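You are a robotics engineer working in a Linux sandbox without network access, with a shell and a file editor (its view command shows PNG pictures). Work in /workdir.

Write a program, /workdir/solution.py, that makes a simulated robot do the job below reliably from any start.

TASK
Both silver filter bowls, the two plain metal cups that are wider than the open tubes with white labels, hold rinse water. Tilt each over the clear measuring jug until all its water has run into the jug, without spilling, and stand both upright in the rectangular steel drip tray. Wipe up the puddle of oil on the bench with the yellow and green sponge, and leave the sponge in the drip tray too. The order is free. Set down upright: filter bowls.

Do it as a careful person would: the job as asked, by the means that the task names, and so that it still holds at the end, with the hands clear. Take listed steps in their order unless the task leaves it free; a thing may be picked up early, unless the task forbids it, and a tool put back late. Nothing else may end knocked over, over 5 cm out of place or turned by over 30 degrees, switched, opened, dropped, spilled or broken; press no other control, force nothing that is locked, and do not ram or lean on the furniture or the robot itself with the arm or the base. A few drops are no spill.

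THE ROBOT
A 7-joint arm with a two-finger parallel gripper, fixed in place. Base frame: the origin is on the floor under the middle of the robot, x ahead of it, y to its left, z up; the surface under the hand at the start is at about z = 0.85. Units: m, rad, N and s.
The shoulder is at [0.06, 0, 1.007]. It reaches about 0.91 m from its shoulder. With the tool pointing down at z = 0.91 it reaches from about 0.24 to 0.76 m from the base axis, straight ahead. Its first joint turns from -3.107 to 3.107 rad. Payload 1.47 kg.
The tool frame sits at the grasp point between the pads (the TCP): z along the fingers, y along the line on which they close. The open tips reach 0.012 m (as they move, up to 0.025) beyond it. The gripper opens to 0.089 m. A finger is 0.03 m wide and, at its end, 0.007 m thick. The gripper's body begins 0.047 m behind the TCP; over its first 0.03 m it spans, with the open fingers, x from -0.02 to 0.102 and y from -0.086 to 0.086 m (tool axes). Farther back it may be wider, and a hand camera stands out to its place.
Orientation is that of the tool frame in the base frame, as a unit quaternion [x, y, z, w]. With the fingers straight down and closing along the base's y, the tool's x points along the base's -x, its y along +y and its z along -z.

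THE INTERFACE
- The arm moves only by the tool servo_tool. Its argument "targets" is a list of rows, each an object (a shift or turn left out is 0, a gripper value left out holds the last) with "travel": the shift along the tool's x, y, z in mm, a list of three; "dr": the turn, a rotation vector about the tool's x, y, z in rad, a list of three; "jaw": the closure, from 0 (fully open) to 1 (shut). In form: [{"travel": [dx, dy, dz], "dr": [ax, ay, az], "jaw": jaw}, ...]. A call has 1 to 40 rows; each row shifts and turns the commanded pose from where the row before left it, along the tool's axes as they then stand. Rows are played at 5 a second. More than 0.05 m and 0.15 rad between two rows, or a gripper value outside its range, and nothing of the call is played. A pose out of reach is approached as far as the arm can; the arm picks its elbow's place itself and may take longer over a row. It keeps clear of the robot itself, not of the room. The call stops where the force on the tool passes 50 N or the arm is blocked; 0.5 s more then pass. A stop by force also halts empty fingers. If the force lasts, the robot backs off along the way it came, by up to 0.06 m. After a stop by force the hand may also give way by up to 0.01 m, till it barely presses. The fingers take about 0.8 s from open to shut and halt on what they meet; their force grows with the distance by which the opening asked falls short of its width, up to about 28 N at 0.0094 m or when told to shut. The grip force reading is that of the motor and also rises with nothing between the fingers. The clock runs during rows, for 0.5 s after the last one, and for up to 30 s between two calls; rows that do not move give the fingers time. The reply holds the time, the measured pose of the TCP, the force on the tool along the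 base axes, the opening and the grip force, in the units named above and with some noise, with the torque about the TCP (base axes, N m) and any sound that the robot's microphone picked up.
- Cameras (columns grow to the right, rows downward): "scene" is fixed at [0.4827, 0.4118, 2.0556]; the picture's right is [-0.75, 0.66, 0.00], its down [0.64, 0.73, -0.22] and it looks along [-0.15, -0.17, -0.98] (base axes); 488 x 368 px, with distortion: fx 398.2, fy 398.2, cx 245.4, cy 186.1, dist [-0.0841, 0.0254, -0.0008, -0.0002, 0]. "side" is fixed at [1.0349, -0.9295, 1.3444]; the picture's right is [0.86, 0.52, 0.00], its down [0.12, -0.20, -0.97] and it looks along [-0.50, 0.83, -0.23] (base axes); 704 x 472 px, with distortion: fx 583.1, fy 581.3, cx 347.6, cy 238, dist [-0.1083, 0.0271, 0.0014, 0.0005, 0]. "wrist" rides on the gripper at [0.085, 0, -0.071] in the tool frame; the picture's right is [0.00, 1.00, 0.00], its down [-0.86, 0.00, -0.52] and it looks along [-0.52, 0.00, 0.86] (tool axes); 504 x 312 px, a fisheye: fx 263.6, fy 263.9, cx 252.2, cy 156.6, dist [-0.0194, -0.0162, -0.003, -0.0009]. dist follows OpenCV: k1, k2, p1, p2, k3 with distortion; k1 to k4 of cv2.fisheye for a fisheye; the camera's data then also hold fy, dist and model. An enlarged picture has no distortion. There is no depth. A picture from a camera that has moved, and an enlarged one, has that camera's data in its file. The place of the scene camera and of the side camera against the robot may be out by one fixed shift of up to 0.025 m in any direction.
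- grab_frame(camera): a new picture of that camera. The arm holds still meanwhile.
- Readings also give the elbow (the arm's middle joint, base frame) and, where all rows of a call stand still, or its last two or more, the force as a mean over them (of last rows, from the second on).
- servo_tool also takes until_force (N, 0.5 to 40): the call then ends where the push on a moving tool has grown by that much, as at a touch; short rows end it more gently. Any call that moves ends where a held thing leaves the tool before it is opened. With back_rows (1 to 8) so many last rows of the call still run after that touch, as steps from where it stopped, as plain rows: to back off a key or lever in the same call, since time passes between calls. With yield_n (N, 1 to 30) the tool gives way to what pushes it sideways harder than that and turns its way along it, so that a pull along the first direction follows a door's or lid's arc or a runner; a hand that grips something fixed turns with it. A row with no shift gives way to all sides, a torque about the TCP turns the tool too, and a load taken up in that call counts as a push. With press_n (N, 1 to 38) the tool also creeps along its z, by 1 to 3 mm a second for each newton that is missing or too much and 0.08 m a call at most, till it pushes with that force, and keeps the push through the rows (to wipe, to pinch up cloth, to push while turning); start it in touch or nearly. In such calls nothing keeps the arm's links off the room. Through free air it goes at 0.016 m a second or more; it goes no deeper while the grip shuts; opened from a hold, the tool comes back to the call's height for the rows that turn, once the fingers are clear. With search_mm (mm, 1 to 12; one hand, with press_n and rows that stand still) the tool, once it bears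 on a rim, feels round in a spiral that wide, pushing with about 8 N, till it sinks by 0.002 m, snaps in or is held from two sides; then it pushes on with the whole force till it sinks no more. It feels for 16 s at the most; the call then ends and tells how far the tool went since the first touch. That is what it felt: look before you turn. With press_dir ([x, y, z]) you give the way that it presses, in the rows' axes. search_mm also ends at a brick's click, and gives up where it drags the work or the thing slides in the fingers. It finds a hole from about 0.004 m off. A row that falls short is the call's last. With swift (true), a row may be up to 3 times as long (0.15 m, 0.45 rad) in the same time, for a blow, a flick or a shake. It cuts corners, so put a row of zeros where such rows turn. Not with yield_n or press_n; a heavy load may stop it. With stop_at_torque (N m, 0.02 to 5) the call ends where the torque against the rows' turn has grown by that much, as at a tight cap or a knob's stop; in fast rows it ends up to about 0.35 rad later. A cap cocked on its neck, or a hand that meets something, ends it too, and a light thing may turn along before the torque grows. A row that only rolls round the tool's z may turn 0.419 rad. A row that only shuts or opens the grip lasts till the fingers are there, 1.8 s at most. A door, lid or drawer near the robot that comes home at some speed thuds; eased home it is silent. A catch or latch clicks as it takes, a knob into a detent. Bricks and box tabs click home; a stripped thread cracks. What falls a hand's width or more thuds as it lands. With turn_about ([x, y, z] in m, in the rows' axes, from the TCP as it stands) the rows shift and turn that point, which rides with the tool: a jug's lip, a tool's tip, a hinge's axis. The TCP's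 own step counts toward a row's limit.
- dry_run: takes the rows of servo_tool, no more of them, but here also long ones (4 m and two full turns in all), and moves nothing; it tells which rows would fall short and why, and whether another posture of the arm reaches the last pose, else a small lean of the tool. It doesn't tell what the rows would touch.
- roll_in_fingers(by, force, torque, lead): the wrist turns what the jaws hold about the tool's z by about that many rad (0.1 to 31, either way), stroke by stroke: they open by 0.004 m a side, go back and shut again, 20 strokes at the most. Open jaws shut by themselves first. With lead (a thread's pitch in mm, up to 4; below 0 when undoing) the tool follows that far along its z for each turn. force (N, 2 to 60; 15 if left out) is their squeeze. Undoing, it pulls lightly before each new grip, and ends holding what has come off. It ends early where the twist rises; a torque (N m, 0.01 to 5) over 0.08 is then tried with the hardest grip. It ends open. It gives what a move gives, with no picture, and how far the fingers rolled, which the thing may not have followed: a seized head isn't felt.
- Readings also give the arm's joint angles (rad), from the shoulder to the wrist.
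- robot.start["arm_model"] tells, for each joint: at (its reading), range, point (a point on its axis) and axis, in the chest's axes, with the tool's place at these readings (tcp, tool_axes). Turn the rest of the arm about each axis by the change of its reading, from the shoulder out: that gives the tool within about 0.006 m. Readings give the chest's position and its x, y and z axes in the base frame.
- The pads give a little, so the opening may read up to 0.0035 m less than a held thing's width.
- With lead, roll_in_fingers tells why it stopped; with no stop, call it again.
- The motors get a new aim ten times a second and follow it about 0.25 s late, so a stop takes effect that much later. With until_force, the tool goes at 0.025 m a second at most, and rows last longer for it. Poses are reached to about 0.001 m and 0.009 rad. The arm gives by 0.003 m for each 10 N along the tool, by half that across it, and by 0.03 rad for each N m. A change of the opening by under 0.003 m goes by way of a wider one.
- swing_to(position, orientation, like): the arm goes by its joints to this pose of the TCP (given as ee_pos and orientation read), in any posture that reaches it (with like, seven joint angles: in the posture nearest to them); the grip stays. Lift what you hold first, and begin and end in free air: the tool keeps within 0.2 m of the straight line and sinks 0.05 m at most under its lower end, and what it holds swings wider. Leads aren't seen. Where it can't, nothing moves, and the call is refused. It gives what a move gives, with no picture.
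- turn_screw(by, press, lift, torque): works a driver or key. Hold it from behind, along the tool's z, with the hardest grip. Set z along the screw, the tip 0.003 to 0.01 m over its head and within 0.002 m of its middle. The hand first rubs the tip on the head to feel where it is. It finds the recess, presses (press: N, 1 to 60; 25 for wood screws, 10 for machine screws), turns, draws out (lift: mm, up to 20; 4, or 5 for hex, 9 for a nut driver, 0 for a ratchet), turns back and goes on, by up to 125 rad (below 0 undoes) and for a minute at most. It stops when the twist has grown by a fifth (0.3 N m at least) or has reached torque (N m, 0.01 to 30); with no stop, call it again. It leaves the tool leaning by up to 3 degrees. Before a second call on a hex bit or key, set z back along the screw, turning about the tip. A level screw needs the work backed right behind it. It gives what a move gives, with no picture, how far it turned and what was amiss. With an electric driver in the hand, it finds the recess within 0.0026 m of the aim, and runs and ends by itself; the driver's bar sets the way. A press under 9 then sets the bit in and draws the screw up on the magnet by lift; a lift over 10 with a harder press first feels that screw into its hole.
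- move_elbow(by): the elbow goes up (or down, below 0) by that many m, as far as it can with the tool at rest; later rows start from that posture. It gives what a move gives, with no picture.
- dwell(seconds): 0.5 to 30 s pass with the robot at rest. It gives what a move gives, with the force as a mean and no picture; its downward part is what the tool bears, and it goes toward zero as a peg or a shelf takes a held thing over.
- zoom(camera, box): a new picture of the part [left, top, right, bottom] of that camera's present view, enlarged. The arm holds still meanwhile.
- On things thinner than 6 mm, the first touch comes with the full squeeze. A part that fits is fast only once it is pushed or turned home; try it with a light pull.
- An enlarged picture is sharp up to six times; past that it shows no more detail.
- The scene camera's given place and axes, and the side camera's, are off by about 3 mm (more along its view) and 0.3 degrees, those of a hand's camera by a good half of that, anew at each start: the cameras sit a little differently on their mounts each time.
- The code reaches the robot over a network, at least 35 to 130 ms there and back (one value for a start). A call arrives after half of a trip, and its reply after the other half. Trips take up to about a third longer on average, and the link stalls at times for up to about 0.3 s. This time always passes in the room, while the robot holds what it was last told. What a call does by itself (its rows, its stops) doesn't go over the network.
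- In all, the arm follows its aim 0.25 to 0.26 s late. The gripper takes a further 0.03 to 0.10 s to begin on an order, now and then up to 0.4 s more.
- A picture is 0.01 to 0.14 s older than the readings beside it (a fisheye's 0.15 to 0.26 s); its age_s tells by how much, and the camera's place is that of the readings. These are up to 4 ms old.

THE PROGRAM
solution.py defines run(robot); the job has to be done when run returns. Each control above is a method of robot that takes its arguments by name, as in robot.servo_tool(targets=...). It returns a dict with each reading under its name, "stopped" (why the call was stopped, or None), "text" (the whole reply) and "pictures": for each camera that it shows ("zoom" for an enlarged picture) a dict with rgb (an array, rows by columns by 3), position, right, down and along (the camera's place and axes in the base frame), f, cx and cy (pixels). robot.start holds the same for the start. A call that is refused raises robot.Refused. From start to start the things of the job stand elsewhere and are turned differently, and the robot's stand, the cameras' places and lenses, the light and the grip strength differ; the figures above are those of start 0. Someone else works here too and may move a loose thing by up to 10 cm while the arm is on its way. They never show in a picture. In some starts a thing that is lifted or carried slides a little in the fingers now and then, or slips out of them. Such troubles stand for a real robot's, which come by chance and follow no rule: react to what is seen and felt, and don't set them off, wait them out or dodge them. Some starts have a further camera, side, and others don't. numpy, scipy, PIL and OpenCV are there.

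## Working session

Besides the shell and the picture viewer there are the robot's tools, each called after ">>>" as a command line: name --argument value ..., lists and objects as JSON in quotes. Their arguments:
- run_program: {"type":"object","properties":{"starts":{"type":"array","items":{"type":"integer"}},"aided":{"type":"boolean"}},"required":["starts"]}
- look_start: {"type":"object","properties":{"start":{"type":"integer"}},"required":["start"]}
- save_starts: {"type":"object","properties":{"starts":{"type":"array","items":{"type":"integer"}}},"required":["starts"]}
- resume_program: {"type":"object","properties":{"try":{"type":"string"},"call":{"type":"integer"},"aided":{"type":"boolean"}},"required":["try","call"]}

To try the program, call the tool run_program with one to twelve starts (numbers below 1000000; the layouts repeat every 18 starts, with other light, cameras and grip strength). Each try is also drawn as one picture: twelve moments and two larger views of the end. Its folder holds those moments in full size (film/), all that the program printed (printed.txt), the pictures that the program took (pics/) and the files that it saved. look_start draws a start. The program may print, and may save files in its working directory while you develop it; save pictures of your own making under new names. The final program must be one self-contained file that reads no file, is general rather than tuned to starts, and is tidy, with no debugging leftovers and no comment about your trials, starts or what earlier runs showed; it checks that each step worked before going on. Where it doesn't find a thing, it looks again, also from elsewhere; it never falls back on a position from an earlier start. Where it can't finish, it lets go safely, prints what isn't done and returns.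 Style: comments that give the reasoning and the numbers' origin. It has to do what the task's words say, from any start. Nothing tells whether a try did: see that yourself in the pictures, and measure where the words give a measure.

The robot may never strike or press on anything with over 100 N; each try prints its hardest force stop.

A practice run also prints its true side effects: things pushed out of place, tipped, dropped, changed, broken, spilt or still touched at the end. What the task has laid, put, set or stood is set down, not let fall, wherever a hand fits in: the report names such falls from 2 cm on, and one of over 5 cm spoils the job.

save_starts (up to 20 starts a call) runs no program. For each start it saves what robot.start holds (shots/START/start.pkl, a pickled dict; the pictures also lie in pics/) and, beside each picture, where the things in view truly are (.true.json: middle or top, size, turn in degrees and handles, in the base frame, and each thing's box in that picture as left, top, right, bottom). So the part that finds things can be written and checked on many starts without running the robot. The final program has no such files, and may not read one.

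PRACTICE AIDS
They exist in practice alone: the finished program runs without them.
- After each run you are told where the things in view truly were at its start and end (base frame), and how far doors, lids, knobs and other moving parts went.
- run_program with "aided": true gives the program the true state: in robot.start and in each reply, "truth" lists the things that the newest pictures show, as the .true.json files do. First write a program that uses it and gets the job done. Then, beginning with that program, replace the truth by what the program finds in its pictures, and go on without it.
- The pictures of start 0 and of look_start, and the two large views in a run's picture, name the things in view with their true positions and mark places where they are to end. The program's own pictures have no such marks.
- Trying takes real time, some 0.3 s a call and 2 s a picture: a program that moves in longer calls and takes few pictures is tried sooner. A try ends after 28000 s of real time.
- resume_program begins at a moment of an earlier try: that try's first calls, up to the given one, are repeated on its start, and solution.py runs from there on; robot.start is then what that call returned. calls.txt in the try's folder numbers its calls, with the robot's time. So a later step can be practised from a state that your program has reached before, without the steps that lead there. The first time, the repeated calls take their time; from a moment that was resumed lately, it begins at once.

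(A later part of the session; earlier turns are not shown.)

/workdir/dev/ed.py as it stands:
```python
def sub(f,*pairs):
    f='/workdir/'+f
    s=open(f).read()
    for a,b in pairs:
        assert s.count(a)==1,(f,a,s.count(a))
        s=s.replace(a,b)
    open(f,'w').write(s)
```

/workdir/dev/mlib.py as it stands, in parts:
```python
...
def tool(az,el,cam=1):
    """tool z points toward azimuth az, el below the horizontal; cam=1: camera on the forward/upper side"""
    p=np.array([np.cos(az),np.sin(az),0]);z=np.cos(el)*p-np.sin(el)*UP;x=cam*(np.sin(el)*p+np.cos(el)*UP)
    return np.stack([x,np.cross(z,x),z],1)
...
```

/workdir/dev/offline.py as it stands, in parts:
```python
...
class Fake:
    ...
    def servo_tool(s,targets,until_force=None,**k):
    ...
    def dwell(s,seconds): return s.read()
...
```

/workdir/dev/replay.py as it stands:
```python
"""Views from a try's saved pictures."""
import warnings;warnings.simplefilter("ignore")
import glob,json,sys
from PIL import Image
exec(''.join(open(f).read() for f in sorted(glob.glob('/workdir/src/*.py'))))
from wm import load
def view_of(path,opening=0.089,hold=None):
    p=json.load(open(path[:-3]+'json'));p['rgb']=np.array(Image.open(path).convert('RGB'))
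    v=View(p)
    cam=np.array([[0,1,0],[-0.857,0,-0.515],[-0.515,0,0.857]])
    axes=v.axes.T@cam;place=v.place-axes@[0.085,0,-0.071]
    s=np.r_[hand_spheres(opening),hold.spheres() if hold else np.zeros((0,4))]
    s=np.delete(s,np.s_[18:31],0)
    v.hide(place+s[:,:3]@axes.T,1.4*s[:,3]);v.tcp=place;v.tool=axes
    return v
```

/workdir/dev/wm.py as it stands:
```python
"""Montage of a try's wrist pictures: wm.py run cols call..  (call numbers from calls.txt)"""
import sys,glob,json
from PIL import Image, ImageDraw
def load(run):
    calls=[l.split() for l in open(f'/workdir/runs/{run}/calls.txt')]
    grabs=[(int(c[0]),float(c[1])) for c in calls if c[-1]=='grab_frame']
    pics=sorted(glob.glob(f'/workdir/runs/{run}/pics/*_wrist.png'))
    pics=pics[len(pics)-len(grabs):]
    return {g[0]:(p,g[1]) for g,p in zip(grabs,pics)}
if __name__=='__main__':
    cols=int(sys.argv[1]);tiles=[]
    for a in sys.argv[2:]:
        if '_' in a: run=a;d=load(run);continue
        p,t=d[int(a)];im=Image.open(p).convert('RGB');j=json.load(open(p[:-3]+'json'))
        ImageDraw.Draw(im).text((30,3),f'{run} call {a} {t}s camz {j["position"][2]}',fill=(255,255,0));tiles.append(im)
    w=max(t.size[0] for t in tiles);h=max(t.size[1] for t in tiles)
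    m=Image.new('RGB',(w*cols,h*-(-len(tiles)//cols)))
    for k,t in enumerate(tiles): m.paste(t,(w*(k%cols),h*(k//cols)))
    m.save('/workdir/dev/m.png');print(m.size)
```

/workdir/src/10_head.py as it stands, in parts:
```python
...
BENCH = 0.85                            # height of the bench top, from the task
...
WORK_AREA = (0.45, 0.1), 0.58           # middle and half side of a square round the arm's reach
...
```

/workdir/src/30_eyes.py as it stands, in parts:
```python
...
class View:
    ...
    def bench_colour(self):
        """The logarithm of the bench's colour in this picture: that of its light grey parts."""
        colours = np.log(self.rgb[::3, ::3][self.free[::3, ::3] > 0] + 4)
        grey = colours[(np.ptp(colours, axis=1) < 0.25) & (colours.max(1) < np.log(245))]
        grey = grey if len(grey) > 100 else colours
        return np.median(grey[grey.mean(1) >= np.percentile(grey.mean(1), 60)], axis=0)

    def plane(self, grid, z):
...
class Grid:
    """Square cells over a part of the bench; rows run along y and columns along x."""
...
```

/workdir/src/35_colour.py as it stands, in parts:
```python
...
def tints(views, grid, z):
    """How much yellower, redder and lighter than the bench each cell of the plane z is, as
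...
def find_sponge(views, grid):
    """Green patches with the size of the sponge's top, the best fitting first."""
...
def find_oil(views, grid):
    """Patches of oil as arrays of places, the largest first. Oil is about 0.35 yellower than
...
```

>>> save_starts --starts '[5000,5001,5002,5003,5004,5005,5006,5007,5008,5009,5010,5011,5012,5013,5014,5015,5016,5017,5018,5019]'

```text
shots/5000: start.pkl, pics/000_scene.true.json, pics/000_wrist.true.json, pics/000_side.true.json
shots/5001: start.pkl, pics/000_scene.true.json, pics/000_wrist.true.json, pics/000_side.true.json
shots/5002: start.pkl, pics/000_scene.true.json, pics/000_wrist.true.json, pics/000_side.true.json
shots/5003: start.pkl, pics/000_scene.true.json, pics/000_wrist.true.json, pics/000_side.true.json
shots/5004: start.pkl, pics/000_scene.true.json, pics/000_wrist.true.json, pics/000_side.true.json
shots/5005: start.pkl, pics/000_scene.true.json, pics/000_wrist.true.json, pics/000_side.true.json
shots/5006: start.pkl, pics/000_scene.true.json, pics/000_wrist.true.json, pics/000_side.true.json
shots/5007: start.pkl, pics/000_scene.true.json, pics/000_wrist.true.json, pics/000_side.true.json
shots/5008: start.pkl, pics/000_scene.true.json, pics/000_wrist.true.json, pics/000_side.true.json
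shots/5009: start.pkl, pics/000_scene.true.json, pics/000_wrist.true.json, pics/000_side.true.json
shots/5010: start.pkl, pics/000_scene.true.json, pics/000_wrist.true.json, pics/000_side.true.json
shots/5011: start.pkl, pics/000_scene.true.json, pics/000_wrist.true.json, pics/000_side.true.json
shots/5012: start.pkl, pics/000_scene.true.json, pics/000_wrist.true.json, pics/000_side.true.json
shots/5013: start.pkl, pics/000_scene.true.json, pics/000_wrist.true.json, pics/000_side.true.json
shots/5014: start.pkl, pics/000_scene.true.json, pics/000_wrist.true.json, pics/000_side.true.json
shots/5015: start.pkl, pics/000_scene.true.json, pics/000_wrist.true.json, pics/000_side.true.json
shots/5016: start.pkl, pics/000_scene.true.json, pics/000_wrist.true.json, pics/000_side.true.json
shots/5017: start.pkl, pics/000_scene.true.json, pics/000_wrist.true.json, pics/000_side.true.json
shots/5018: start.pkl, pics/000_scene.true.json, pics/000_wrist.true.json, pics/000_side.true.json
shots/5019: start.pkl, pics/000_scene.true.json, pics/000_wrist.true.json, pics/000_side.true.json
```

>>> save_starts --starts '[5020,5021,5022,5023,5024,5025,5026,5027,5028,5029,5030,5031,5032,5033,5034,5035,5036,5037,5038,5039]'

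```text
shots/5020: start.pkl, pics/000_scene.true.json, pics/000_wrist.true.json, pics/000_side.true.json
shots/5021: start.pkl, pics/000_scene.true.json, pics/000_wrist.true.json, pics/000_side.true.json
shots/5022: start.pkl, pics/000_scene.true.json, pics/000_wrist.true.json, pics/000_side.true.json
shots/5023: start.pkl, pics/000_scene.true.json, pics/000_wrist.true.json, pics/000_side.true.json
shots/5024: start.pkl, pics/000_scene.true.json, pics/000_wrist.true.json, pics/000_side.true.json
shots/5025: start.pkl, pics/000_scene.true.json, pics/000_wrist.true.json, pics/000_side.true.json
shots/5026: start.pkl, pics/000_scene.true.json, pics/000_wrist.true.json, pics/000_side.true.json
shots/5027: start.pkl, pics/000_scene.true.json, pics/000_wrist.true.json, pics/000_side.true.json
shots/5028: start.pkl, pics/000_scene.true.json, pics/000_wrist.true.json, pics/000_side.true.json
shots/5029: start.pkl, pics/000_scene.true.json, pics/000_wrist.true.json, pics/000_side.true.json
shots/5030: start.pkl, pics/000_scene.true.json, pics/000_wrist.true.json, pics/000_side.true.json
shots/5031: start.pkl, pics/000_scene.true.json, pics/000_wrist.true.json, pics/000_side.true.json
shots/5032: start.pkl, pics/000_scene.true.json, pics/000_wrist.true.json, pics/000_side.true.json
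shots/5033: start.pkl, pics/000_scene.true.json, pics/000_wrist.true.json, pics/000_side.true.json
shots/5034: start.pkl, pics/000_scene.true.json, pics/000_wrist.true.json, pics/000_side.true.json
shots/5035: start.pkl, pics/000_scene.true.json, pics/000_wrist.true.json, pics/000_side.true.json
shots/5036: start.pkl, pics/000_scene.true.json, pics/000_wrist.true.json, pics/000_side.true.json
shots/5037: start.pkl, pics/000_scene.true.json, pics/000_wrist.true.json, pics/000_side.true.json
shots/5038: start.pkl, pics/000_scene.true.json, pics/000_wrist.true.json, pics/000_side.true.json
shots/5039: start.pkl, pics/000_scene.true.json, pics/000_wrist.true.json, pics/000_side.true.json
```

>>> save_starts --starts '[5040,5041,5042,5043,5044,5045,5046,5047,5048,5049,5050,5051,5052,5053,5054,5055,5056,5057,5058,5059]'

```text
shots/5040: start.pkl, pics/000_scene.true.json, pics/000_wrist.true.json, pics/000_side.true.json
shots/5041: start.pkl, pics/000_scene.true.json, pics/000_wrist.true.json, pics/000_side.true.json
shots/5042: start.pkl, pics/000_scene.true.json, pics/000_wrist.true.json, pics/000_side.true.json
shots/5043: start.pkl, pics/000_scene.true.json, pics/000_wrist.true.json, pics/000_side.true.json
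shots/5044: start.pkl, pics/000_scene.true.json, pics/000_wrist.true.json, pics/000_side.true.json
shots/5045: start.pkl, pics/000_scene.true.json, pics/000_wrist.true.json, pics/000_side.true.json
shots/5046: start.pkl, pics/000_scene.true.json, pics/000_wrist.true.json, pics/000_side.true.json
shots/5047: start.pkl, pics/000_scene.true.json, pics/000_wrist.true.json, pics/000_side.true.json
shots/5048: start.pkl, pics/000_scene.true.json, pics/000_wrist.true.json, pics/000_side.true.json
shots/5049: start.pkl, pics/000_scene.true.json, pics/000_wrist.true.json, pics/000_side.true.json
shots/5050: start.pkl, pics/000_scene.true.json, pics/000_wrist.true.json, pics/000_side.true.json
shots/5051: start.pkl, pics/000_scene.true.json, pics/000_wrist.true.json, pics/000_side.true.json
shots/5052: start.pkl, pics/000_scene.true.json, pics/000_wrist.true.json, pics/000_side.true.json
shots/5053: start.pkl, pics/000_scene.true.json, pics/000_wrist.true.json, pics/000_side.true.json
shots/5054: start.pkl, pics/000_scene.true.json, pics/000_wrist.true.json, pics/000_side.true.json
shots/5055: start.pkl, pics/000_scene.true.json, pics/000_wrist.true.json, pics/000_side.true.json
shots/5056: start.pkl, pics/000_scene.true.json, pics/000_wrist.true.json, pics/000_side.true.json
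shots/5057: start.pkl, pics/000_scene.true.json, pics/000_wrist.true.json, pics/000_side.true.json
shots/5058: start.pkl, pics/000_scene.true.json, pics/000_wrist.true.json, pics/000_side.true.json
shots/5059: start.pkl, pics/000_scene.true.json, pics/000_wrist.true.json, pics/000_side.true.json
```

>>> save_starts --starts '[5060,5061,5062,5063,5064,5065,5066,5067,5068,5069,5070,5071,5072,5073,5074,5075,5076,5077,5078,5079]'

```text
shots/5060: start.pkl, pics/000_scene.true.json, pics/000_wrist.true.json, pics/000_side.true.json
shots/5061: start.pkl, pics/000_scene.true.json, pics/000_wrist.true.json, pics/000_side.true.json
shots/5062: start.pkl, pics/000_scene.true.json, pics/000_wrist.true.json, pics/000_side.true.json
shots/5063: start.pkl, pics/000_scene.true.json, pics/000_wrist.true.json, pics/000_side.true.json
shots/5064: start.pkl, pics/000_scene.true.json, pics/000_wrist.true.json, pics/000_side.true.json
shots/5065: start.pkl, pics/000_scene.true.json, pics/000_wrist.true.json, pics/000_side.true.json
shots/5066: start.pkl, pics/000_scene.true.json, pics/000_wrist.true.json, pics/000_side.true.json
shots/5067: start.pkl, pics/000_scene.true.json, pics/000_wrist.true.json, pics/000_side.true.json
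shots/5068: start.pkl, pics/000_scene.true.json, pics/000_wrist.true.json, pics/000_side.true.json
shots/5069: start.pkl, pics/000_scene.true.json, pics/000_wrist.true.json, pics/000_side.true.json
shots/5070: start.pkl, pics/000_scene.true.json, pics/000_wrist.true.json, pics/000_side.true.json
shots/5071: start.pkl, pics/000_scene.true.json, pics/000_wrist.true.json, pics/000_side.true.json
shots/5072: start.pkl, pics/000_scene.true.json, pics/000_wrist.true.json, pics/000_side.true.json
shots/5073: start.pkl, pics/000_scene.true.json, pics/000_wrist.true.json, pics/000_side.true.json
shots/5074: start.pkl, pics/000_scene.true.json, pics/000_wrist.true.json, pics/000_side.true.json
shots/5075: start.pkl, pics/000_scene.true.json, pics/000_wrist.true.json, pics/000_side.true.json
shots/5076: start.pkl, pics/000_scene.true.json, pics/000_wrist.true.json, pics/000_side.true.json
shots/5077: start.pkl, pics/000_scene.true.json, pics/000_wrist.true.json, pics/000_side.true.json
shots/5078: start.pkl, pics/000_scene.true.json, pics/000_wrist.true.json, pics/000_side.true.json
shots/5079: start.pkl, pics/000_scene.true.json, pics/000_wrist.true.json, pics/000_side.true.json
```

>>> save_starts --starts '[5080,5081,5082,5083,5084,5085,5086,5087,5088,5089,5090,5091,5092,5093,5094,5095,5096,5097,5098,5099]'

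```text
shots/5080: start.pkl, pics/000_scene.true.json, pics/000_wrist.true.json, pics/000_side.true.json
shots/5081: start.pkl, pics/000_scene.true.json, pics/000_wrist.true.json, pics/000_side.true.json
shots/5082: start.pkl, pics/000_scene.true.json, pics/000_wrist.true.json, pics/000_side.true.json
shots/5083: start.pkl, pics/000_scene.true.json, pics/000_wrist.true.json, pics/000_side.true.json
shots/5084: start.pkl, pics/000_scene.true.json, pics/000_wrist.true.json, pics/000_side.true.json
shots/5085: start.pkl, pics/000_scene.true.json, pics/000_wrist.true.json, pics/000_side.true.json
shots/5086: start.pkl, pics/000_scene.true.json, pics/000_wrist.true.json, pics/000_side.true.json
shots/5087: start.pkl, pics/000_scene.true.json, pics/000_wrist.true.json, pics/000_side.true.json
shots/5088: start.pkl, pics/000_scene.true.json, pics/000_wrist.true.json, pics/000_side.true.json
shots/5089: start.pkl, pics/000_scene.true.json, pics/000_wrist.true.json, pics/000_side.true.json
shots/5090: start.pkl, pics/000_scene.true.json, pics/000_wrist.true.json, pics/000_side.true.json
shots/5091: start.pkl, pics/000_scene.true.json, pics/000_wrist.true.json, pics/000_side.true.json
shots/5092: start.pkl, pics/000_scene.true.json, pics/000_wrist.true.json, pics/000_side.true.json
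shots/5093: start.pkl, pics/000_scene.true.json, pics/000_wrist.true.json, pics/000_side.true.json
shots/5094: start.pkl, pics/000_scene.true.json, pics/000_wrist.true.json, pics/000_side.true.json
shots/5095: start.pkl, pics/000_scene.true.json, pics/000_wrist.true.json, pics/000_side.true.json
shots/5096: start.pkl, pics/000_scene.true.json, pics/000_wrist.true.json, pics/000_side.true.json
shots/5097: start.pkl, pics/000_scene.true.json, pics/000_wrist.true.json, pics/000_side.true.json
shots/5098: start.pkl, pics/000_scene.true.json, pics/000_wrist.true.json, pics/000_side.true.json
shots/5099: start.pkl, pics/000_scene.true.json, pics/000_wrist.true.json, pics/000_side.true.json
```

>>> save_starts --starts '[5100,5101,5102,5103,5104,5105,5106,5107,5108,5109,5110,5111,5112,5113,5114,5115,5116,5117,5118,5119]'

```text
shots/5100: start.pkl, pics/000_scene.true.json, pics/000_wrist.true.json, pics/000_side.true.json
shots/5101: start.pkl, pics/000_scene.true.json, pics/000_wrist.true.json, pics/000_side.true.json
shots/5102: start.pkl, pics/000_scene.true.json, pics/000_wrist.true.json, pics/000_side.true.json
shots/5103: start.pkl, pics/000_scene.true.json, pics/000_wrist.true.json, pics/000_side.true.json
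shots/5104: start.pkl, pics/000_scene.true.json, pics/000_wrist.true.json, pics/000_side.true.json
shots/5105: start.pkl, pics/000_scene.true.json, pics/000_wrist.true.json, pics/000_side.true.json
shots/5106: start.pkl, pics/000_scene.true.json, pics/000_wrist.true.json, pics/000_side.true.json
shots/5107: start.pkl, pics/000_scene.true.json, pics/000_wrist.true.json, pics/000_side.true.json
shots/5108: start.pkl, pics/000_scene.true.json, pics/000_wrist.true.json, pics/000_side.true.json
shots/5109: start.pkl, pics/000_scene.true.json, pics/000_wrist.true.json, pics/000_side.true.json
shots/5110: start.pkl, pics/000_scene.true.json, pics/000_wrist.true.json, pics/000_side.true.json
shots/5111: start.pkl, pics/000_scene.true.json, pics/000_wrist.true.json, pics/000_side.true.json
shots/5112: start.pkl, pics/000_scene.true.json, pics/000_wrist.true.json, pics/000_side.true.json
shots/5113: start.pkl, pics/000_scene.true.json, pics/000_wrist.true.json, pics/000_side.true.json
shots/5114: start.pkl, pics/000_scene.true.json, pics/000_wrist.true.json, pics/000_side.true.json
shots/5115: start.pkl, pics/000_scene.true.json, pics/000_wrist.true.json, pics/000_side.true.json
shots/5116: start.pkl, pics/000_scene.true.json, pics/000_wrist.true.json, pics/000_side.true.json
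shots/5117: start.pkl, pics/000_scene.true.json, pics/000_wrist.true.json, pics/000_side.true.json
shots/5118: start.pkl, pics/000_scene.true.json, pics/000_wrist.true.json, pics/000_side.true.json
shots/5119: start.pkl, pics/000_scene.true.json, pics/000_wrist.true.json, pics/000_side.true.json
```

>>> save_starts --starts '[5120,5121,5122,5123,5124,5125,5126,5127,5128,5129,5130,5131,5132,5133,5134,5135,5136,5137,5138,5139]'

```text
shots/5120: start.pkl, pics/000_scene.true.json, pics/000_wrist.true.json, pics/000_side.true.json
shots/5121: start.pkl, pics/000_scene.true.json, pics/000_wrist.true.json, pics/000_side.true.json
shots/5122: start.pkl, pics/000_scene.true.json, pics/000_wrist.true.json, pics/000_side.true.json
shots/5123: start.pkl, pics/000_scene.true.json, pics/000_wrist.true.json, pics/000_side.true.json
shots/5124: start.pkl, pics/000_scene.true.json, pics/000_wrist.true.json, pics/000_side.true.json
shots/5125: start.pkl, pics/000_scene.true.json, pics/000_wrist.true.json, pics/000_side.true.json
shots/5126: start.pkl, pics/000_scene.true.json, pics/000_wrist.true.json, pics/000_side.true.json
shots/5127: start.pkl, pics/000_scene.true.json, pics/000_wrist.true.json, pics/000_side.true.json
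shots/5128: start.pkl, pics/000_scene.true.json, pics/000_wrist.true.json, pics/000_side.true.json
shots/5129: start.pkl, pics/000_scene.true.json, pics/000_wrist.true.json, pics/000_side.true.json
shots/5130: start.pkl, pics/000_scene.true.json, pics/000_wrist.true.json, pics/000_side.true.json
shots/5131: start.pkl, pics/000_scene.true.json, pics/000_wrist.true.json, pics/000_side.true.json
shots/5132: start.pkl, pics/000_scene.true.json, pics/000_wrist.true.json, pics/000_side.true.json
shots/5133: start.pkl, pics/000_scene.true.json, pics/000_wrist.true.json, pics/000_side.true.json
shots/5134: start.pkl, pics/000_scene.true.json, pics/000_wrist.true.json, pics/000_side.true.json
shots/5135: start.pkl, pics/000_scene.true.json, pics/000_wrist.true.json, pics/000_side.true.json
shots/5136: start.pkl, pics/000_scene.true.json, pics/000_wrist.true.json, pics/000_side.true.json
shots/5137: start.pkl, pics/000_scene.true.json, pics/000_wrist.true.json, pics/000_side.true.json
shots/5138: start.pkl, pics/000_scene.true.json, pics/000_wrist.true.json, pics/000_side.true.json
shots/5139: start.pkl, pics/000_scene.true.json, pics/000_wrist.true.json, pics/000_side.true.json
```

>>> save_starts --starts '[5140,5141,5142,5143,5144,5145,5146,5147,5148,5149,5150,5151,5152,5153,5154,5155,5156,5157,5158,5159]'

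```text
shots/5140: start.pkl, pics/000_scene.true.json, pics/000_wrist.true.json, pics/000_side.true.json
shots/5141: start.pkl, pics/000_scene.true.json, pics/000_wrist.true.json, pics/000_side.true.json
shots/5142: start.pkl, pics/000_scene.true.json, pics/000_wrist.true.json, pics/000_side.true.json
shots/5143: start.pkl, pics/000_scene.true.json, pics/000_wrist.true.json, pics/000_side.true.json
shots/5144: start.pkl, pics/000_scene.true.json, pics/000_wrist.true.json, pics/000_side.true.json
shots/5145: start.pkl, pics/000_scene.true.json, pics/000_wrist.true.json, pics/000_side.true.json
shots/5146: start.pkl, pics/000_scene.true.json, pics/000_wrist.true.json, pics/000_side.true.json
shots/5147: start.pkl, pics/000_scene.true.json, pics/000_wrist.true.json, pics/000_side.true.json
shots/5148: start.pkl, pics/000_scene.true.json, pics/000_wrist.true.json, pics/000_side.true.json
shots/5149: start.pkl, pics/000_scene.true.json, pics/000_wrist.true.json, pics/000_side.true.json
shots/5150: start.pkl, pics/000_scene.true.json, pics/000_wrist.true.json, pics/000_side.true.json
shots/5151: start.pkl, pics/000_scene.true.json, pics/000_wrist.true.json, pics/000_side.true.json
shots/5152: start.pkl, pics/000_scene.true.json, pics/000_wrist.true.json, pics/000_side.true.json
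shots/5153: start.pkl, pics/000_scene.true.json, pics/000_wrist.true.json, pics/000_side.true.json
shots/5154: start.pkl, pics/000_scene.true.json, pics/000_wrist.true.json, pics/000_side.true.json
shots/5155: start.pkl, pics/000_scene.true.json, pics/000_wrist.true.json, pics/000_side.true.json
shots/5156: start.pkl, pics/000_scene.true.json, pics/000_wrist.true.json, pics/000_side.true.json
shots/5157: start.pkl, pics/000_scene.true.json, pics/000_wrist.true.json, pics/000_side.true.json
shots/5158: start.pkl, pics/000_scene.true.json, pics/000_wrist.true.json, pics/000_side.true.json
shots/5159: start.pkl, pics/000_scene.true.json, pics/000_wrist.true.json, pics/000_side.true.json
```

```bash
cd /workdir/dev && cat > t42.py <<'E'
from replay import *
import os
def mode_colour(v):
    c=np.log(v.rgb[::3,::3][v.free[::3,::3]>0]+4);c=c[c.max(1)<np.log(245)]
    c=c[c.mean(1)>np.median(c.mean(1))]
    ch=c-c.mean(1,keepdims=True);m=np.median(ch,0)
    for r in (0.12,0.08,0.05,0.05): 
        k=np.linalg.norm(ch-m,axis=1)<r;m=np.median(ch[k],0)
    return np.median(c[k],0),c[k]
rows=[]
for f in sorted(glob.glob('/workdir/shots/5*/pics/000_wrist.png')):
    v=view_of(f);c,px=mode_colour(v)
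    g=v.rgb.mean(-1);hp=g-cv2.GaussianBlur(g,(0,0),1.0)
    grain=np.median(np.abs(hp[v.free>0]))
    e1=np.percentile(np.abs(hp[v.free>0]),99);e2=np.percentile(np.abs((cv2.GaussianBlur(g,(0,0),2)-cv2.GaussianBlur(g,(0,0),4))[v.free>0]),99)
    rows.append((int(f.split('/')[3]),(c[0]+c[1])/2-c[2],c[0]-c[1],np.exp(c.mean()),grain,e1/e2,(v.rgb.max(-1)[v.free>0]>245).mean(),px.mean(1).std()))
a=np.array(rows);np.save('light.npy',a)
for k,n in enumerate(['y','r','L','grain','sharp','sat','Lspread'],1):
    o=np.argsort(a[:,k]);print(n,'median %.2f'%np.median(a[:,k]),'low',[(int(a[i,0]),round(a[i,k],2)) for i in o[:4]],'high',[(int(a[i,0]),round(a[i,k],2)) for i in o[::-1][:6]])
E
OMP_NUM_THREADS=1 python t42.py | sed 's/np.float64//g'
```

```text
y median 0.04 low [(5104, (-0.06)), (5, (-0.06)), (5091, (-0.05)), (5094, (-0.04))] high [(5129, (0.15)), (5000, (0.14)), (5090, (0.13)), (5001, (0.13)), (5019, (0.12)), (5026, (0.12))]
r median 0.00 low [(5, (-0.1)), (5088, (-0.09)), (5111, (-0.06)), (5091, (-0.06))] high [(5090, (0.06)), (5120, (0.06)), (5129, (0.06)), (5084, (0.05)), (5006, (0.05)), (5000, (0.05))]
L median 163.94 low [(5098, (85.65)), (5045, (127.6)), (5077, (129.64)), (5104, (131.59))] high [(5134, (200.98)), (5076, (200.52)), (5003, (198.64)), (5067, (195.54)), (5066, (195.23)), (5147, (191.93))]
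grain median 0.63 low [(5045, (0.53)), (5082, (0.53)), (5111, (0.53)), (5039, (0.54))] high [(5075, (0.81)), (5146, (0.79)), (5040, (0.77)), (5132, (0.77)), (5027, (0.77)), (5035, (0.77))]
sharp median 0.92 low [(5006, (0.51)), (5002, (0.54)), (5156, (0.54)), (5039, (0.55))] high [(5148, (1.68)), (5075, (1.67)), (5019, (1.62)), (5073, (1.56)), (5032, (1.54)), (5008, (1.53))]
sat median 0.01 low [(5004, (0.0)), (5017, (0.0)), (5026, (0.0)), (5058, (0.0))] high [(5156, (0.03)), (5084, (0.03)), (5153, (0.03)), (5067, (0.03)), (5147, (0.03)), (5088, (0.03))]
Lspread median 0.12 low [(5, (0.09)), (5045, (0.09)), (5116, (0.09)), (5008, (0.09))] high [(5104, (0.19)), (5111, (0.18)), (5077, (0.18)), (5091, (0.17)), (5024, (0.17)), (5088, (0.17))]
```

```bash
cd /workdir/dev && python - <<'E'
from PIL import Image, ImageDraw
S=[5098,5045,5104,5006,5148,5129]
m=Image.new('RGB',(378*3,234*2))
for k,s in enumerate(S):
    i=Image.open(f'/workdir/shots/{s}/pics/000_wrist.png').convert('RGB').resize((378,234));ImageDraw.Draw(i).text((30,3),str(s),fill=(255,255,0));m.paste(i,(378*(k%3),234*(k//3)))
m.save('top_a.png')
E
grep -n "" ../runs/033_start106/calls.txt | awk -F: '{print $2}' | sed -n 255,300p | tr '\n' ';'
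```

```text
255 378.6 s servo_tool;256 379.6 s dwell;257 379.6 s grab_frame;258 380.8 s servo_tool;259 381.9 s swing_to;260 382.9 s swing_to;261 384.0 s servo_tool;262 385.0 s dwell;263 385.1 s grab_frame;264 386.8 s servo_tool;265 387.8 s dwell;266 387.9 s grab_frame;267 389.6 s servo_tool;268 390.7 s dwell;269 390.7 s grab_frame;270 392.5 s servo_tool;271 393.8 s dwell;272 393.8 s grab_frame;273 395.6 s servo_tool;274 396.6 s swing_to;275 397.6 s swing_to;276 398.3 s servo_tool;277 399.4 s dwell;278 399.4 s grab_frame;279 401.4 s servo_tool;280 402.4 s dwell;281 402.5 s grab_frame;282 414.6 s servo_tool;283 416.0 s servo_tool;284 416.8 s servo_tool;285 417.7 s swing_to;286 418.7 s swing_to;287 423.7 s servo_tool;288 425.2 s servo_tool;289 426.3 s dwell;290 426.3 s grab_frame;291 430.9 s servo_tool;292 432.0 s dwell;293 432.0 s grab_frame;294 433.4 s servo_tool;295 434.4 s dwell;296 434.5 s grab_frame;297 436.0 s servo_tool;298 436.8 s servo_tool;299 440.2 s servo_tool;300 441.2 s dwell;
```

View /workdir/dev/top_a.png

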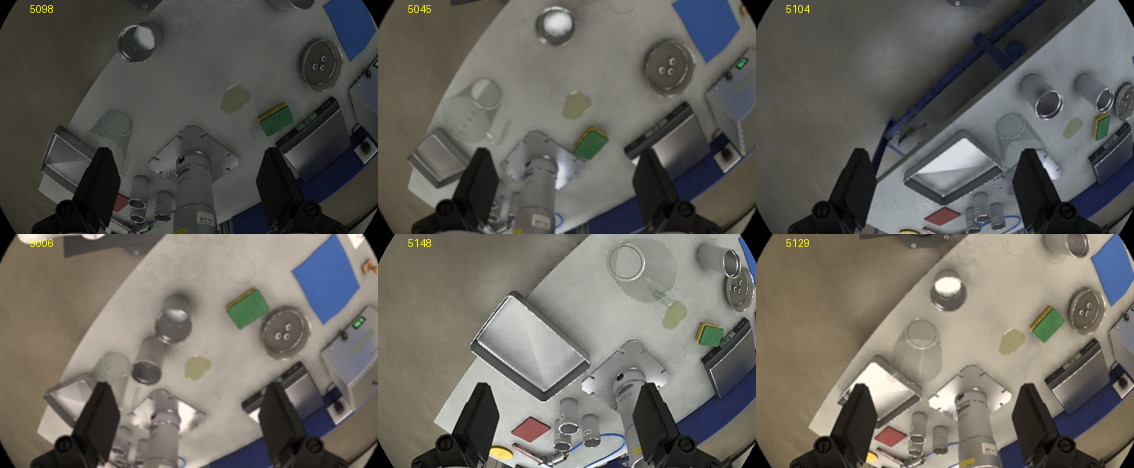

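```bash
cd /workdir/dev && python wm.py 2 033_start106 296 301 && python - <<'E'
from replay import *
d=load('033_start106')
for c in (293,296,301):
    v=view_of(d[c][0]);print(c,v.tcp.round(4),v.tool[:,2].round(3),np.degrees(np.arctan2(v.tool[1,2],v.tool[0,2])).round())
E
```

```text
(1008, 312)
293 [0.1935 0.3589 0.9367] [-0.859  0.011 -0.511] 179.0
296 [0.1758 0.3611 0.9363] [-0.859  0.011 -0.511] 179.0
301 [0.1752 0.3612 1.0051] [-0.862  0.012 -0.506] 179.0
```

View /workdir/dev/m.png

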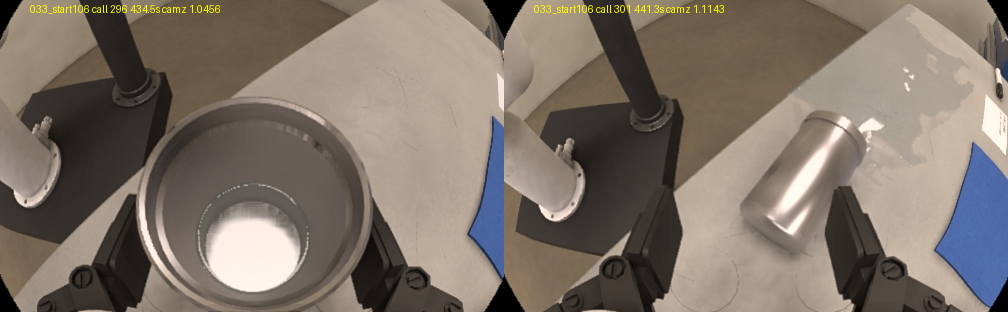

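```bash
cd /workdir && cat dev/slip3.py; sed -n 274,282p runs/020_start85/calls.txt; ls runs/031_start85 runs/030_start85; cat runs/031_start85/printed.txt | head -30
```

```text
import numpy as np
from scipy.spatial.transform import Rotation
WIDTH = 0.068
def run(robot):
    r = robot.start
    R = Rotation.from_quat(r["orientation"]).as_matrix()
    up = R.T @ [0, 0, 1]
    p0 = np.array(r["ee_pos"]); z0 = p0[2]
    def show(tag, r):
        print(tag, "z", round(1000 * (r["ee_pos"][2] - z0), 1), "o", r["opening"], "g", r["grip_force"], "F", r.get("force")[2], (r["stopped"] or "")[:40], end=" | ")
        return r
    def look(say=True):
        g = robot.grab_frame(camera="wrist")
        for t in g["truth"]:
            if t["name"] == "filter bowl" and t["centre"][1] > 0.05:
                if say: print(t["centre"], "tilt", t["tilt"])
                return t
    def rows(v, step):
        n = max(1, int(np.ceil(np.linalg.norm(v) / step)))
        return [{"travel": (np.array(v) / n).tolist()} for _ in range(n)]
    b0 = np.array(look(False)["centre"])
    def goto(mm, b):
        p = np.array(robot.dwell(seconds=0.5)["ee_pos"])
        goal = p0 + np.r_[(b - b0)[:2], mm / 1000]
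        return robot.servo_tool(targets=rows(1000 * R.T @ (goal - p), 10) + [{}])
    JAW = 1 - WIDTH / 0.089
    # is a weight that vanishes and comes back felt?
    show("grip", robot.servo_tool(targets=[{"jaw": JAW}]))
    show("on", robot.servo_tool(targets=rows(up * 5, 5))); look()
    rs = rows(up * 30, 3)
    rs[1]["jaw"] = 1 - 0.076 / 0.089
    rs[4]["jaw"] = JAW
    show("again", robot.servo_tool(targets=rs, until_force=2)); t = look()
    z = robot.dwell(seconds=0.5)["ee_pos"][2]
    robot.servo_tool(targets=rows(-up * 1000 * (t["centre"][2] - 0.9105), 5))
    robot.servo_tool(targets=[{"jaw": 0}])
    b = np.array(look()["centre"])
    for high in (45, 46, 46.5, 47, 47.5, 48, 48.5, 49, 50, 51):
        goto(high, b)
        show(f"grip{high}", robot.servo_tool(targets=[{"jaw": JAW}]))
        r = show("lift", robot.servo_tool(targets=rows(up * 100, 15)))
        t = look()
        if t["tilt"] > 30:
            break
        if t["centre"][2] > 0.92:
            robot.servo_tool(targets=rows(-up * 1000 * (t["centre"][2] - 0.9105), 10) + [{}])
        robot.servo_tool(targets=[{"jaw": 0}])
        b = np.array(look(False)["centre"])
274 431.3 s dwell
275 431.4 s grab_frame
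276 432.8 s servo_tool
277 433.8 s dwell
278 433.9 s grab_frame
279 435.7 s servo_tool
280 436.9 s servo_tool
281 438.0 s dwell
282 438.0 s grab_frame
runs/030_start85:
calls.txt
film
film.png
pics
printed.txt
solution.py

runs/031_start85:
calls.txt
film
film.png
pics
printed.txt
solution.py
grip z 0.1 o 0.072 g 10.8 F 0.2  | on z 4.4 o 0.072 g 11.4 F -3.5  | [0.254, 0.349, 0.915] tilt 0
again z 19.0 o 0.072 g 14.3 F -3.7 stopped in row 7: the force on the tool  | [0.254, 0.348, 0.912] tilt 1
[0.254, 0.348, 0.91] tilt 0
grip45 z 45.1 o 0.0719 g 14.0 F -0.1  | lift z 146.8 o 0.0719 g 13.4 F -3.8  | [0.254, 0.348, 1.012] tilt 0
grip46 z 45.0 o 0.0721 g 13.7 F 0.2  | lift z 146.1 o 0.0721 g 13.7 F -4.5  | [0.255, 0.349, 1.011] tilt 1
grip46.5 z 46.0 o 0.072 g 13.6 F -1.1  | lift z 146.2 o 0.072 g 13.6 F -2.7  | [0.255, 0.35, 1.01] tilt 0
grip47 z 47.3 o 0.072 g 14.7 F -0.4  | lift z 147.9 o 0.072 g 13.8 F -3.4  | [0.255, 0.349, 1.011] tilt 0
grip47.5 z 48.2 o 0.0721 g 14.2 F 0.4  | lift z 129.7 o 0.0669 g 0.1 F 0.4 stopped in row 7: the held thing left th | [0.253, 0.334, 0.91] tilt 0
grip48 z 46.8 o 0.0717 g 14.3 F 0.2  | lift z 148.0 o 0.0717 g 13.9 F -4.6  | [0.253, 0.336, 1.011] tilt 0
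grip48.5 z 47.5 o 0.072 g 14.1 F 0.1  | lift z 146.7 o 0.072 g 14.4 F -3.2  | [0.253, 0.338, 1.01] tilt 0
grip49 z 49.2 o 0.0722 g 14.1 F -0.7  | lift z 151.4 o 0.0722 g 13.7 F -3.9  | [0.255, 0.339, 1.012] tilt 0
grip50 z 49.2 o 0.0718 g 13.4 F 0.4  | lift z 150.1 o 0.0718 g 14.3 F -3.7  | [0.256, 0.339, 1.011] tilt 1
grip51 z 51.3 o 0.0716 g 13.3 F 0.5  | lift z 149.5 o 0.0716 g 13.5 F -3.5  | [0.255, 0.34, 1.008] tilt 0
```

```bash
cd /workdir && cat > dev/slip4.py <<'E'
import numpy as np
from scipy.spatial.transform import Rotation
WIDTH = 0.068
TRIALS = [(0, 60, 0.078, 8), (0, 60, 0.0745, 8), (0, 60, 0.0735, 8), (0, 125, 0.078, 8), (0, 125, 0.0745, 8), (0, 60, 0.076, 1), (0, 60, 0.076, 2), (0, 125, 0.076, 1), (0, 125, 0.076, 2)]
def run(robot):
    r = robot.start
    R = Rotation.from_quat(r["orientation"]).as_matrix()
    up = R.T @ [0, 0, 1]
    p0 = np.array(r["ee_pos"]); z0 = p0[2]
    def show(tag, r):
        print(tag, "z", round(1000 * (r["ee_pos"][2] - z0), 1), "o", r["opening"], "g", r["grip_force"], (r["stopped"] or "")[:40], end=" | ")
        return r
    def look(say=True):
        g = robot.grab_frame(camera="wrist")
        for t in g["truth"]:
            if t["name"] == "filter bowl" and t["centre"][1] > 0.05:
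                if say: print(t["centre"], "tilt", t["tilt"])
                return t
    def rows(v, step):
        n = max(1, int(np.ceil(np.linalg.norm(v) / step)))
        return [{"travel": (np.array(v) / n).tolist()} for _ in range(n)]
    b0 = np.array(look(False)["centre"]); b = b0
    def goto(mm, b):
        p = np.array(robot.dwell(seconds=0.5)["ee_pos"])
        goal = p0 + np.r_[(b - b0)[:2], mm / 1000]
        robot.servo_tool(targets=rows(1000 * R.T @ np.r_[(goal - p)[:2], 0], 10) + rows(1000 * R.T @ np.r_[0, 0, (goal - p)[2]], 20) + [{}])
    JAW = 1 - WIDTH / 0.089
    for high, lift, loose, n in TRIALS:
        goto(high, b)
        show(f"{high, lift, loose, n}", robot.servo_tool(targets=[{"jaw": JAW}]))
        robot.servo_tool(targets=rows(up * (lift - 15), 15))
        rs = rows(up * 60, 5)
        rs[3]["jaw"] = 1 - loose / 0.089
        rs[3 + n]["jaw"] = JAW
        show("lift", robot.servo_tool(targets=rs, until_force=2.5))
        robot.dwell(seconds=0.7)
        t = look()
        if t["tilt"] > 30:
            break
        if t["centre"][2] > 0.915:
            robot.servo_tool(targets=rows(-up * 1000 * (t["centre"][2] - 0.9105), 10) + [{}])
        robot.servo_tool(targets=[{"jaw": 0}])
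        b = np.array(look(False)["centre"])
E
cp dev/slip4.py solution.py
```

```text
(no output)
```

>>> resume_program --try "020_start85" --call 278 --aided true

```text
start 85: the program ran to its end; ended at 471 s after 35 calls; force stops 0; side effects: bowl tipped; spilled 127 ml or g; spilled 4 ml, which were soaked up; bowl was dropped, not set down; something was spilt; filter bowl was let fall 12 cm into its place; picture: runs/042_start85/film.png
truly, at the start (base frame, m): filter bowl middle [0.411, 0.238, 0.91], turned -175.0 degrees; measuring jug middle [0.484, 0.041, 0.922], turned -22.0 degrees; drip tray top [0.75, -0.191, 0.854], turned -42.0 degrees; filter bowl middle [0.254, 0.347, 0.91], turned 21.0 degrees; sponge middle [0.474, 0.361, 0.866]
truly, at the end (base frame, m): filter bowl middle [0.801, -0.169, 0.914], turned -19.0 degrees; measuring jug middle [0.484, 0.041, 0.922], turned -22.0 degrees; drip tray top [0.75, -0.191, 0.854], turned -42.0 degrees; filter bowl middle [0.214, 0.373, 0.886], turned 56.0 degrees; sponge middle [0.705, -0.165, 0.87]; nut middle [0.425, 0.482, 0.868], turned -5.0 degrees; nut middle [0.399, 0.509, 0.868], turned -45.0 degrees; steel parts dish middle [0.417, 0.502, 0.871], turned -45.0 degrees; nut middle [0.426, 0.51, 0.868], turned -25.0 degrees; microfibre cloth middle [0.25, 0.644, 0.853], its own corners [[0.101, 0.639, 0.853], [0.249, 0.498, 0.853], [0.392, 0.647, 0.853], [0.244, 0.788, 0.854]], 100% lying open; ultrasonic bath power button middle [0.457, 0.691, 0.876], slid to -0.0 (shut 0.0, open 0.002)
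truly, parts that move: tare key slides from 0 (shut) to 2 (open) mm: -0 at the start, -0 to -0 on the way, -0 at the end; sander trigger turns from 0 (shut) to 6 (open) degrees: -0 at the start, -0 to -0 on the way, -0 at the end; ultrasonic bath power button slides from 0 (shut) to 2 (open) mm: -0 at the start, -0 to -0 on the way, -0 at the end; ultrasonic bath timer knob turns from 0 (shut) to 270 (open) degrees: 0 at the start, 0 to 0 on the way, 0 at the end
(0, 60, 0.078, 8) z 0.1 o 0.0718 g 11.3  | lift z 50.9 o 0.0735 g 0.2 stopped in row 3: the force on the tool  | [0.251, 0.35, 0.91] tilt 0
(0, 60, 0.0745, 8) z -1.0 o 0.0727 g 16.7  | lift z 58.1 o 0.0745 g 0.0 stopped in row 5: the force on the tool  | [0.247, 0.354, 0.91] tilt 0
(0, 60, 0.0735, 8) z 1.2 o 0.0731 g 16.9  | lift z 59.0 o 0.0741 g 0.1 stopped in row 4: the force on the tool  | [0.256, 0.347, 0.91] tilt 0
(0, 125, 0.078, 8) z -1.0 o 0.0729 g 17.0  | lift z 123.7 o 0.0772 g 0.0 stopped in row 5: the force on the tool  | [0.214, 0.373, 0.886] tilt 89
```

```bash
cd /workdir && cp dev/solution_033.py solution.py
```

```text
(no output)
```

```bash
cd /workdir/dev && cat > t43.py <<'E'
from replay import *
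run=sys.argv[1];d=load(run)
calls=[l.split() for l in open(f'/workdir/runs/{run}/calls.txt')]
for c,(p,t) in d.items():
    j=json.load(open(p[:-3]+'json'))
    ax=np.array([j[k] for k in('right','down','along')]);cam=np.array([[0,1,0],[-0.857,0,-0.515],[-0.515,0,0.857]])
    axes=ax.T@cam;place=j['position']-axes@[0.085,0,-0.071]
    if place[2]<1.2: print(c,t,place.round(3),'dip %.0f roll %.0f'%(np.degrees(np.arcsin(-axes[2,2])),np.degrees(np.arcsin(axes[2,1]))))
E
python t43.py 033_start102
```

```text
45 59.7 [0.502 0.087 1.161] dip 81 roll 0
53 67.7 [0.421 0.22  1.16 ] dip 60 roll -0
65 80.9 [ 0.477 -0.069  1.16 ] dip 60 roll 0
73 100.4 [0.333 0.486 0.947] dip 70 roll 0
123 171.8 [0.329 0.482 0.946] dip 70 roll -0
128 180.4 [0.31  0.448 1.126] dip 70 roll -0
132 195.8 [0.545 0.273 0.948] dip 70 roll 0
144 223.3 [0.546 0.272 1.122] dip 70 roll 0
147 226.9 [0.407 0.237 1.159] dip 60 roll -0
153 233.8 [0.561 0.165 1.159] dip 60 roll 0
163 247.3 [ 0.601 -0.118  1.125] dip 70 roll -0
166 258.5 [ 0.687 -0.137  0.931] dip 70 roll -0
220 329.7 [0.369 0.128 1.04 ] dip 30 roll -0
223 335.4 [0.363 0.122 0.938] dip 30 roll -0
226 338.0 [0.381 0.113 0.939] dip 30 roll -0
231 349.4 [0.381 0.111 1.125] dip 30 roll -0
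235 354.6 [0.478 0.024 1.124] dip 30 roll 0
238 359.6 [0.499 0.057 1.108] dip 21 roll 44
244 373.8 [0.509 0.071 1.102] dip -10 roll 70
252 387.7 [ 0.593 -0.175  1.125] dip 30 roll -0
255 399.9 [ 0.711 -0.212  0.985] dip 30 roll -0
309 470.6 [0.3   0.307 1.04 ] dip 30 roll 0
312 476.4 [0.296 0.309 0.941] dip 30 roll -0
315 478.8 [0.279 0.313 0.941] dip 30 roll -0
320 490.2 [0.283 0.311 1.125] dip 30 roll -0
324 498.8 [0.47  0.149 1.129] dip 30 roll 0
327 503.9 [0.501 0.121 1.109] dip 21 roll -44
333 518.3 [0.514 0.109 1.101] dip -10 roll -70
337 530.5 [ 0.622 -0.027  1.124] dip 30 roll -0
340 540.5 [ 0.685 -0.031  0.982] dip 30 roll -0
```

```bash
cd /workdir/dev && sed -n 70,80p ../runs/033_start102/calls.txt | tr '\n' ';'; sed -n 120,128p ../runs/033_start102/calls.txt | tr '\n' ';'; python wm.py 2 033_start102 73 123; python - <<'E'
from replay import *
d=load('033_start102')
for c in (73,123):
    v=view_of(d[c][0],0.074)
    print([(t.xy.round(4),np.degrees(t.yaw).round(1),round(t.score,2)) for t in find_sponge([v],Grid(np.array([0.324,0.491]),0.08,0.002))],v.tcp.round(4),np.degrees(np.arctan2(v.tool[0,1],-v.tool[1,1])).round(1))
E
```

```text
70 91.0 s servo_tool;71 99.2 s servo_tool;72 100.3 s dwell;73 100.4 s grab_frame;74 103.4 s servo_tool;75 106.8 s servo_tool;76 108.4 s servo_tool;77 110.8 s swing_to;78 111.5 s servo_tool;79 112.6 s dwell;80 112.7 s grab_frame;120 162.5 s servo_tool;121 170.6 s servo_tool;122 171.7 s dwell;123 171.8 s grab_frame;124 174.9 s servo_tool;125 176.1 s servo_tool;126 179.3 s servo_tool;127 180.3 s dwell;128 180.4 s grab_frame;(1008, 312)
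[(array([0.3243, 0.493 ]), np.float64(-41.6), np.float64(0.93))] [0.3335 0.4865 0.9467] 138.3
[(array([0.3242, 0.4928]), np.float64(-42.3), np.float64(0.93))] [0.3288 0.4821 0.9463] 138.5
```

View /workdir/dev/m.png

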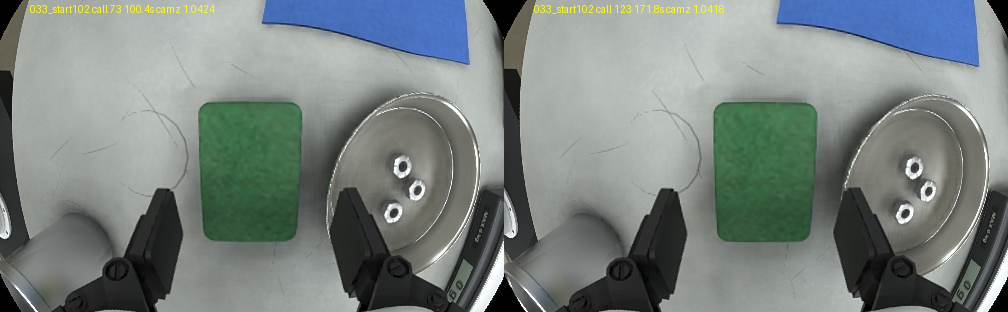

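```bash
cd /workdir && cat dev/ed.py && python - <<'E'
import sys;sys.path.insert(0,'dev')
from ed import sub
sub('src/30_eyes.py',('''        """The logarithm of the bench's colour in this picture: that of its light grey parts."""
        colours = np.log(self.rgb[::3, ::3][self.free[::3, ::3] > 0] + 4)
        grey = colours[(np.ptp(colours, axis=1) < 0.25) & (colours.max(1) < np.log(245))]
        grey = grey if len(grey) > 100 else colours
        return np.median(grey[grey.mean(1) >= np.percentile(grey.mean(1), 60)], axis=0)
''','''        """The logarithm of the bench's colour, whatever the camera's cast: the commonest hue in
        the picture's lightest third, which leaves out the floor and the shadows."""
        colours = np.log(self.rgb[::3, ::3][self.free[::3, ::3] > 0] + 4)
        light = colours[colours.mean(1) >= np.percentile(colours.mean(1), 67)]
        hues = np.diff(light, axis=1)
        alike = np.linalg.norm(hues[::50, None] - hues, axis=-1) < 0.04     # the grain's spread
        return np.median(light[alike[alike.sum(1).argmax()]], axis=0)
'''))
E
cd dev && cat > t44.py <<'E'
from replay import *
import os
def yr(c): return (c[0]+c[1])/2-c[2],c[0]-c[1],np.exp(c.mean())
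def old(self):
    colours = np.log(self.rgb[::3, ::3][self.free[::3, ::3] > 0] + 4)
    grey = colours[(np.ptp(colours, axis=1) < 0.25) & (colours.max(1) < np.log(245))]
    grey = grey if len(grey) > 100 else colours
    return np.median(grey[grey.mean(1) >= np.percentile(grey.mean(1), 60)], axis=0)
for run in sorted(glob.glob('/workdir/runs/0[123][39]_*')):
    run=os.path.basename(run)
    try: d=load(run)
    except Exception: continue
    calls=sorted(d)[:10]
    if len(calls)<10: continue
    views=[view_of(d[c][0]) for c in calls]
    a=np.array([yr(v.bench_colour()) for v in views]);b=np.array([yr(old(v)) for v in views])
    g=Grid(*WORK_AREA,0.003);y=tints(views,g,BENCH)[0]
    ps=[]
    for p in find_oil(views,g)[:3]:
        ij=np.rint((p-g.xy[0,0])/g.cell).astype(int);ps.append('%.0f/%.2f'%(len(p)*9e-2,np.median(y[ij[:,1],ij[:,0]])))
    print(run[4:],'dy %.3f dr %.3f Lratio %.2f..%.2f'%(np.abs(a[:,0]-np.median(a[:,0])).max(),np.abs(a[:,1]-np.median(a[:,1])).max(),(a[:,2]/b[:,2]).min(),(a[:,2]/b[:,2]).max()),ps)
E
OMP_NUM_THREADS=1 python t44.py
```

```text
def sub(f,*pairs):
    f='/workdir/'+f
    s=open(f).read()
    for a,b in pairs:
        assert s.count(a)==1,(f,a,s.count(a))
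        s=s.replace(a,b)
    open(f,'w').write(s)
start72 dy 0.010 dr 0.006 Lratio 0.96..1.01 ['47/0.19']
start73 dy 0.006 dr 0.008 Lratio 0.98..1.01 ['43/0.20']
start74 dy 0.020 dr 0.011 Lratio 0.99..1.02 ['46/0.20']
start75 dy 0.020 dr 0.011 Lratio 1.00..1.09 ['46/0.20', '3/0.11']
start76 dy 0.011 dr 0.006 Lratio 1.00..1.10 ['44/0.18']
start77 dy 0.012 dr 0.008 Lratio 1.01..1.04 ['43/0.20', '11/0.20', '1/0.19']
start78 dy 0.007 dr 0.004 Lratio 0.98..1.02 ['44/0.18', '3/0.11']
start79 dy 0.015 dr 0.005 Lratio 1.00..1.03 ['44/0.19']
start80 dy 0.009 dr 0.004 Lratio 1.00..1.07 ['43/0.18']
start90 dy 0.005 dr 0.003 Lratio 1.00..1.16 ['45/0.19', '1/0.16']
start91 dy 0.021 dr 0.007 Lratio 0.98..1.00 ['46/0.20']
start92 dy 0.006 dr 0.004 Lratio 1.00..1.12 ['44/0.18', '2/0.14']
start93 dy 0.015 dr 0.013 Lratio 0.99..1.09 ['45/0.19']
start94 dy 0.011 dr 0.006 Lratio 1.00..1.08 ['44/0.19']
start95 dy 0.023 dr 0.015 Lratio 0.98..1.01 ['44/0.18', '7/0.12', '1/0.11']
start96 dy 0.009 dr 0.002 Lratio 1.00..1.03 ['46/0.19', '2/0.14']
start97 dy 0.007 dr 0.004 Lratio 1.01..1.03 ['45/0.17', '1/0.14', '1/0.12']
start98 dy 0.003 dr 0.006 Lratio 1.00..1.10 ['43/0.18']
start100 dy 0.020 dr 0.015 Lratio 0.98..1.01 ['46/0.19']
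start101 dy 0.011 dr 0.006 Lratio 1.00..1.12 ['45/0.19']
start102 dy 0.007 dr 0.009 Lratio 1.00..1.10 ['44/0.18', '1/0.14', '1/0.14']
start103 dy 0.014 dr 0.007 Lratio 1.01..1.07 ['46/0.19']
start104 dy 0.010 dr 0.005 Lratio 1.00..1.09 ['45/0.20', '1/0.17']
start105 dy 0.017 dr 0.012 Lratio 1.00..1.13 ['45/0.20']
start106 dy 0.015 dr 0.010 Lratio 0.99..1.03 ['47/0.18', '0/0.11']
start107 dy 0.009 dr 0.006 Lratio 0.81..1.25 ['47/0.20', '0/0.17']
start108 dy 0.019 dr 0.012 Lratio 1.00..1.05 ['45/0.18']
start99 dy 0.006 dr 0.007 Lratio 1.00..1.05 ['46/0.19']
```

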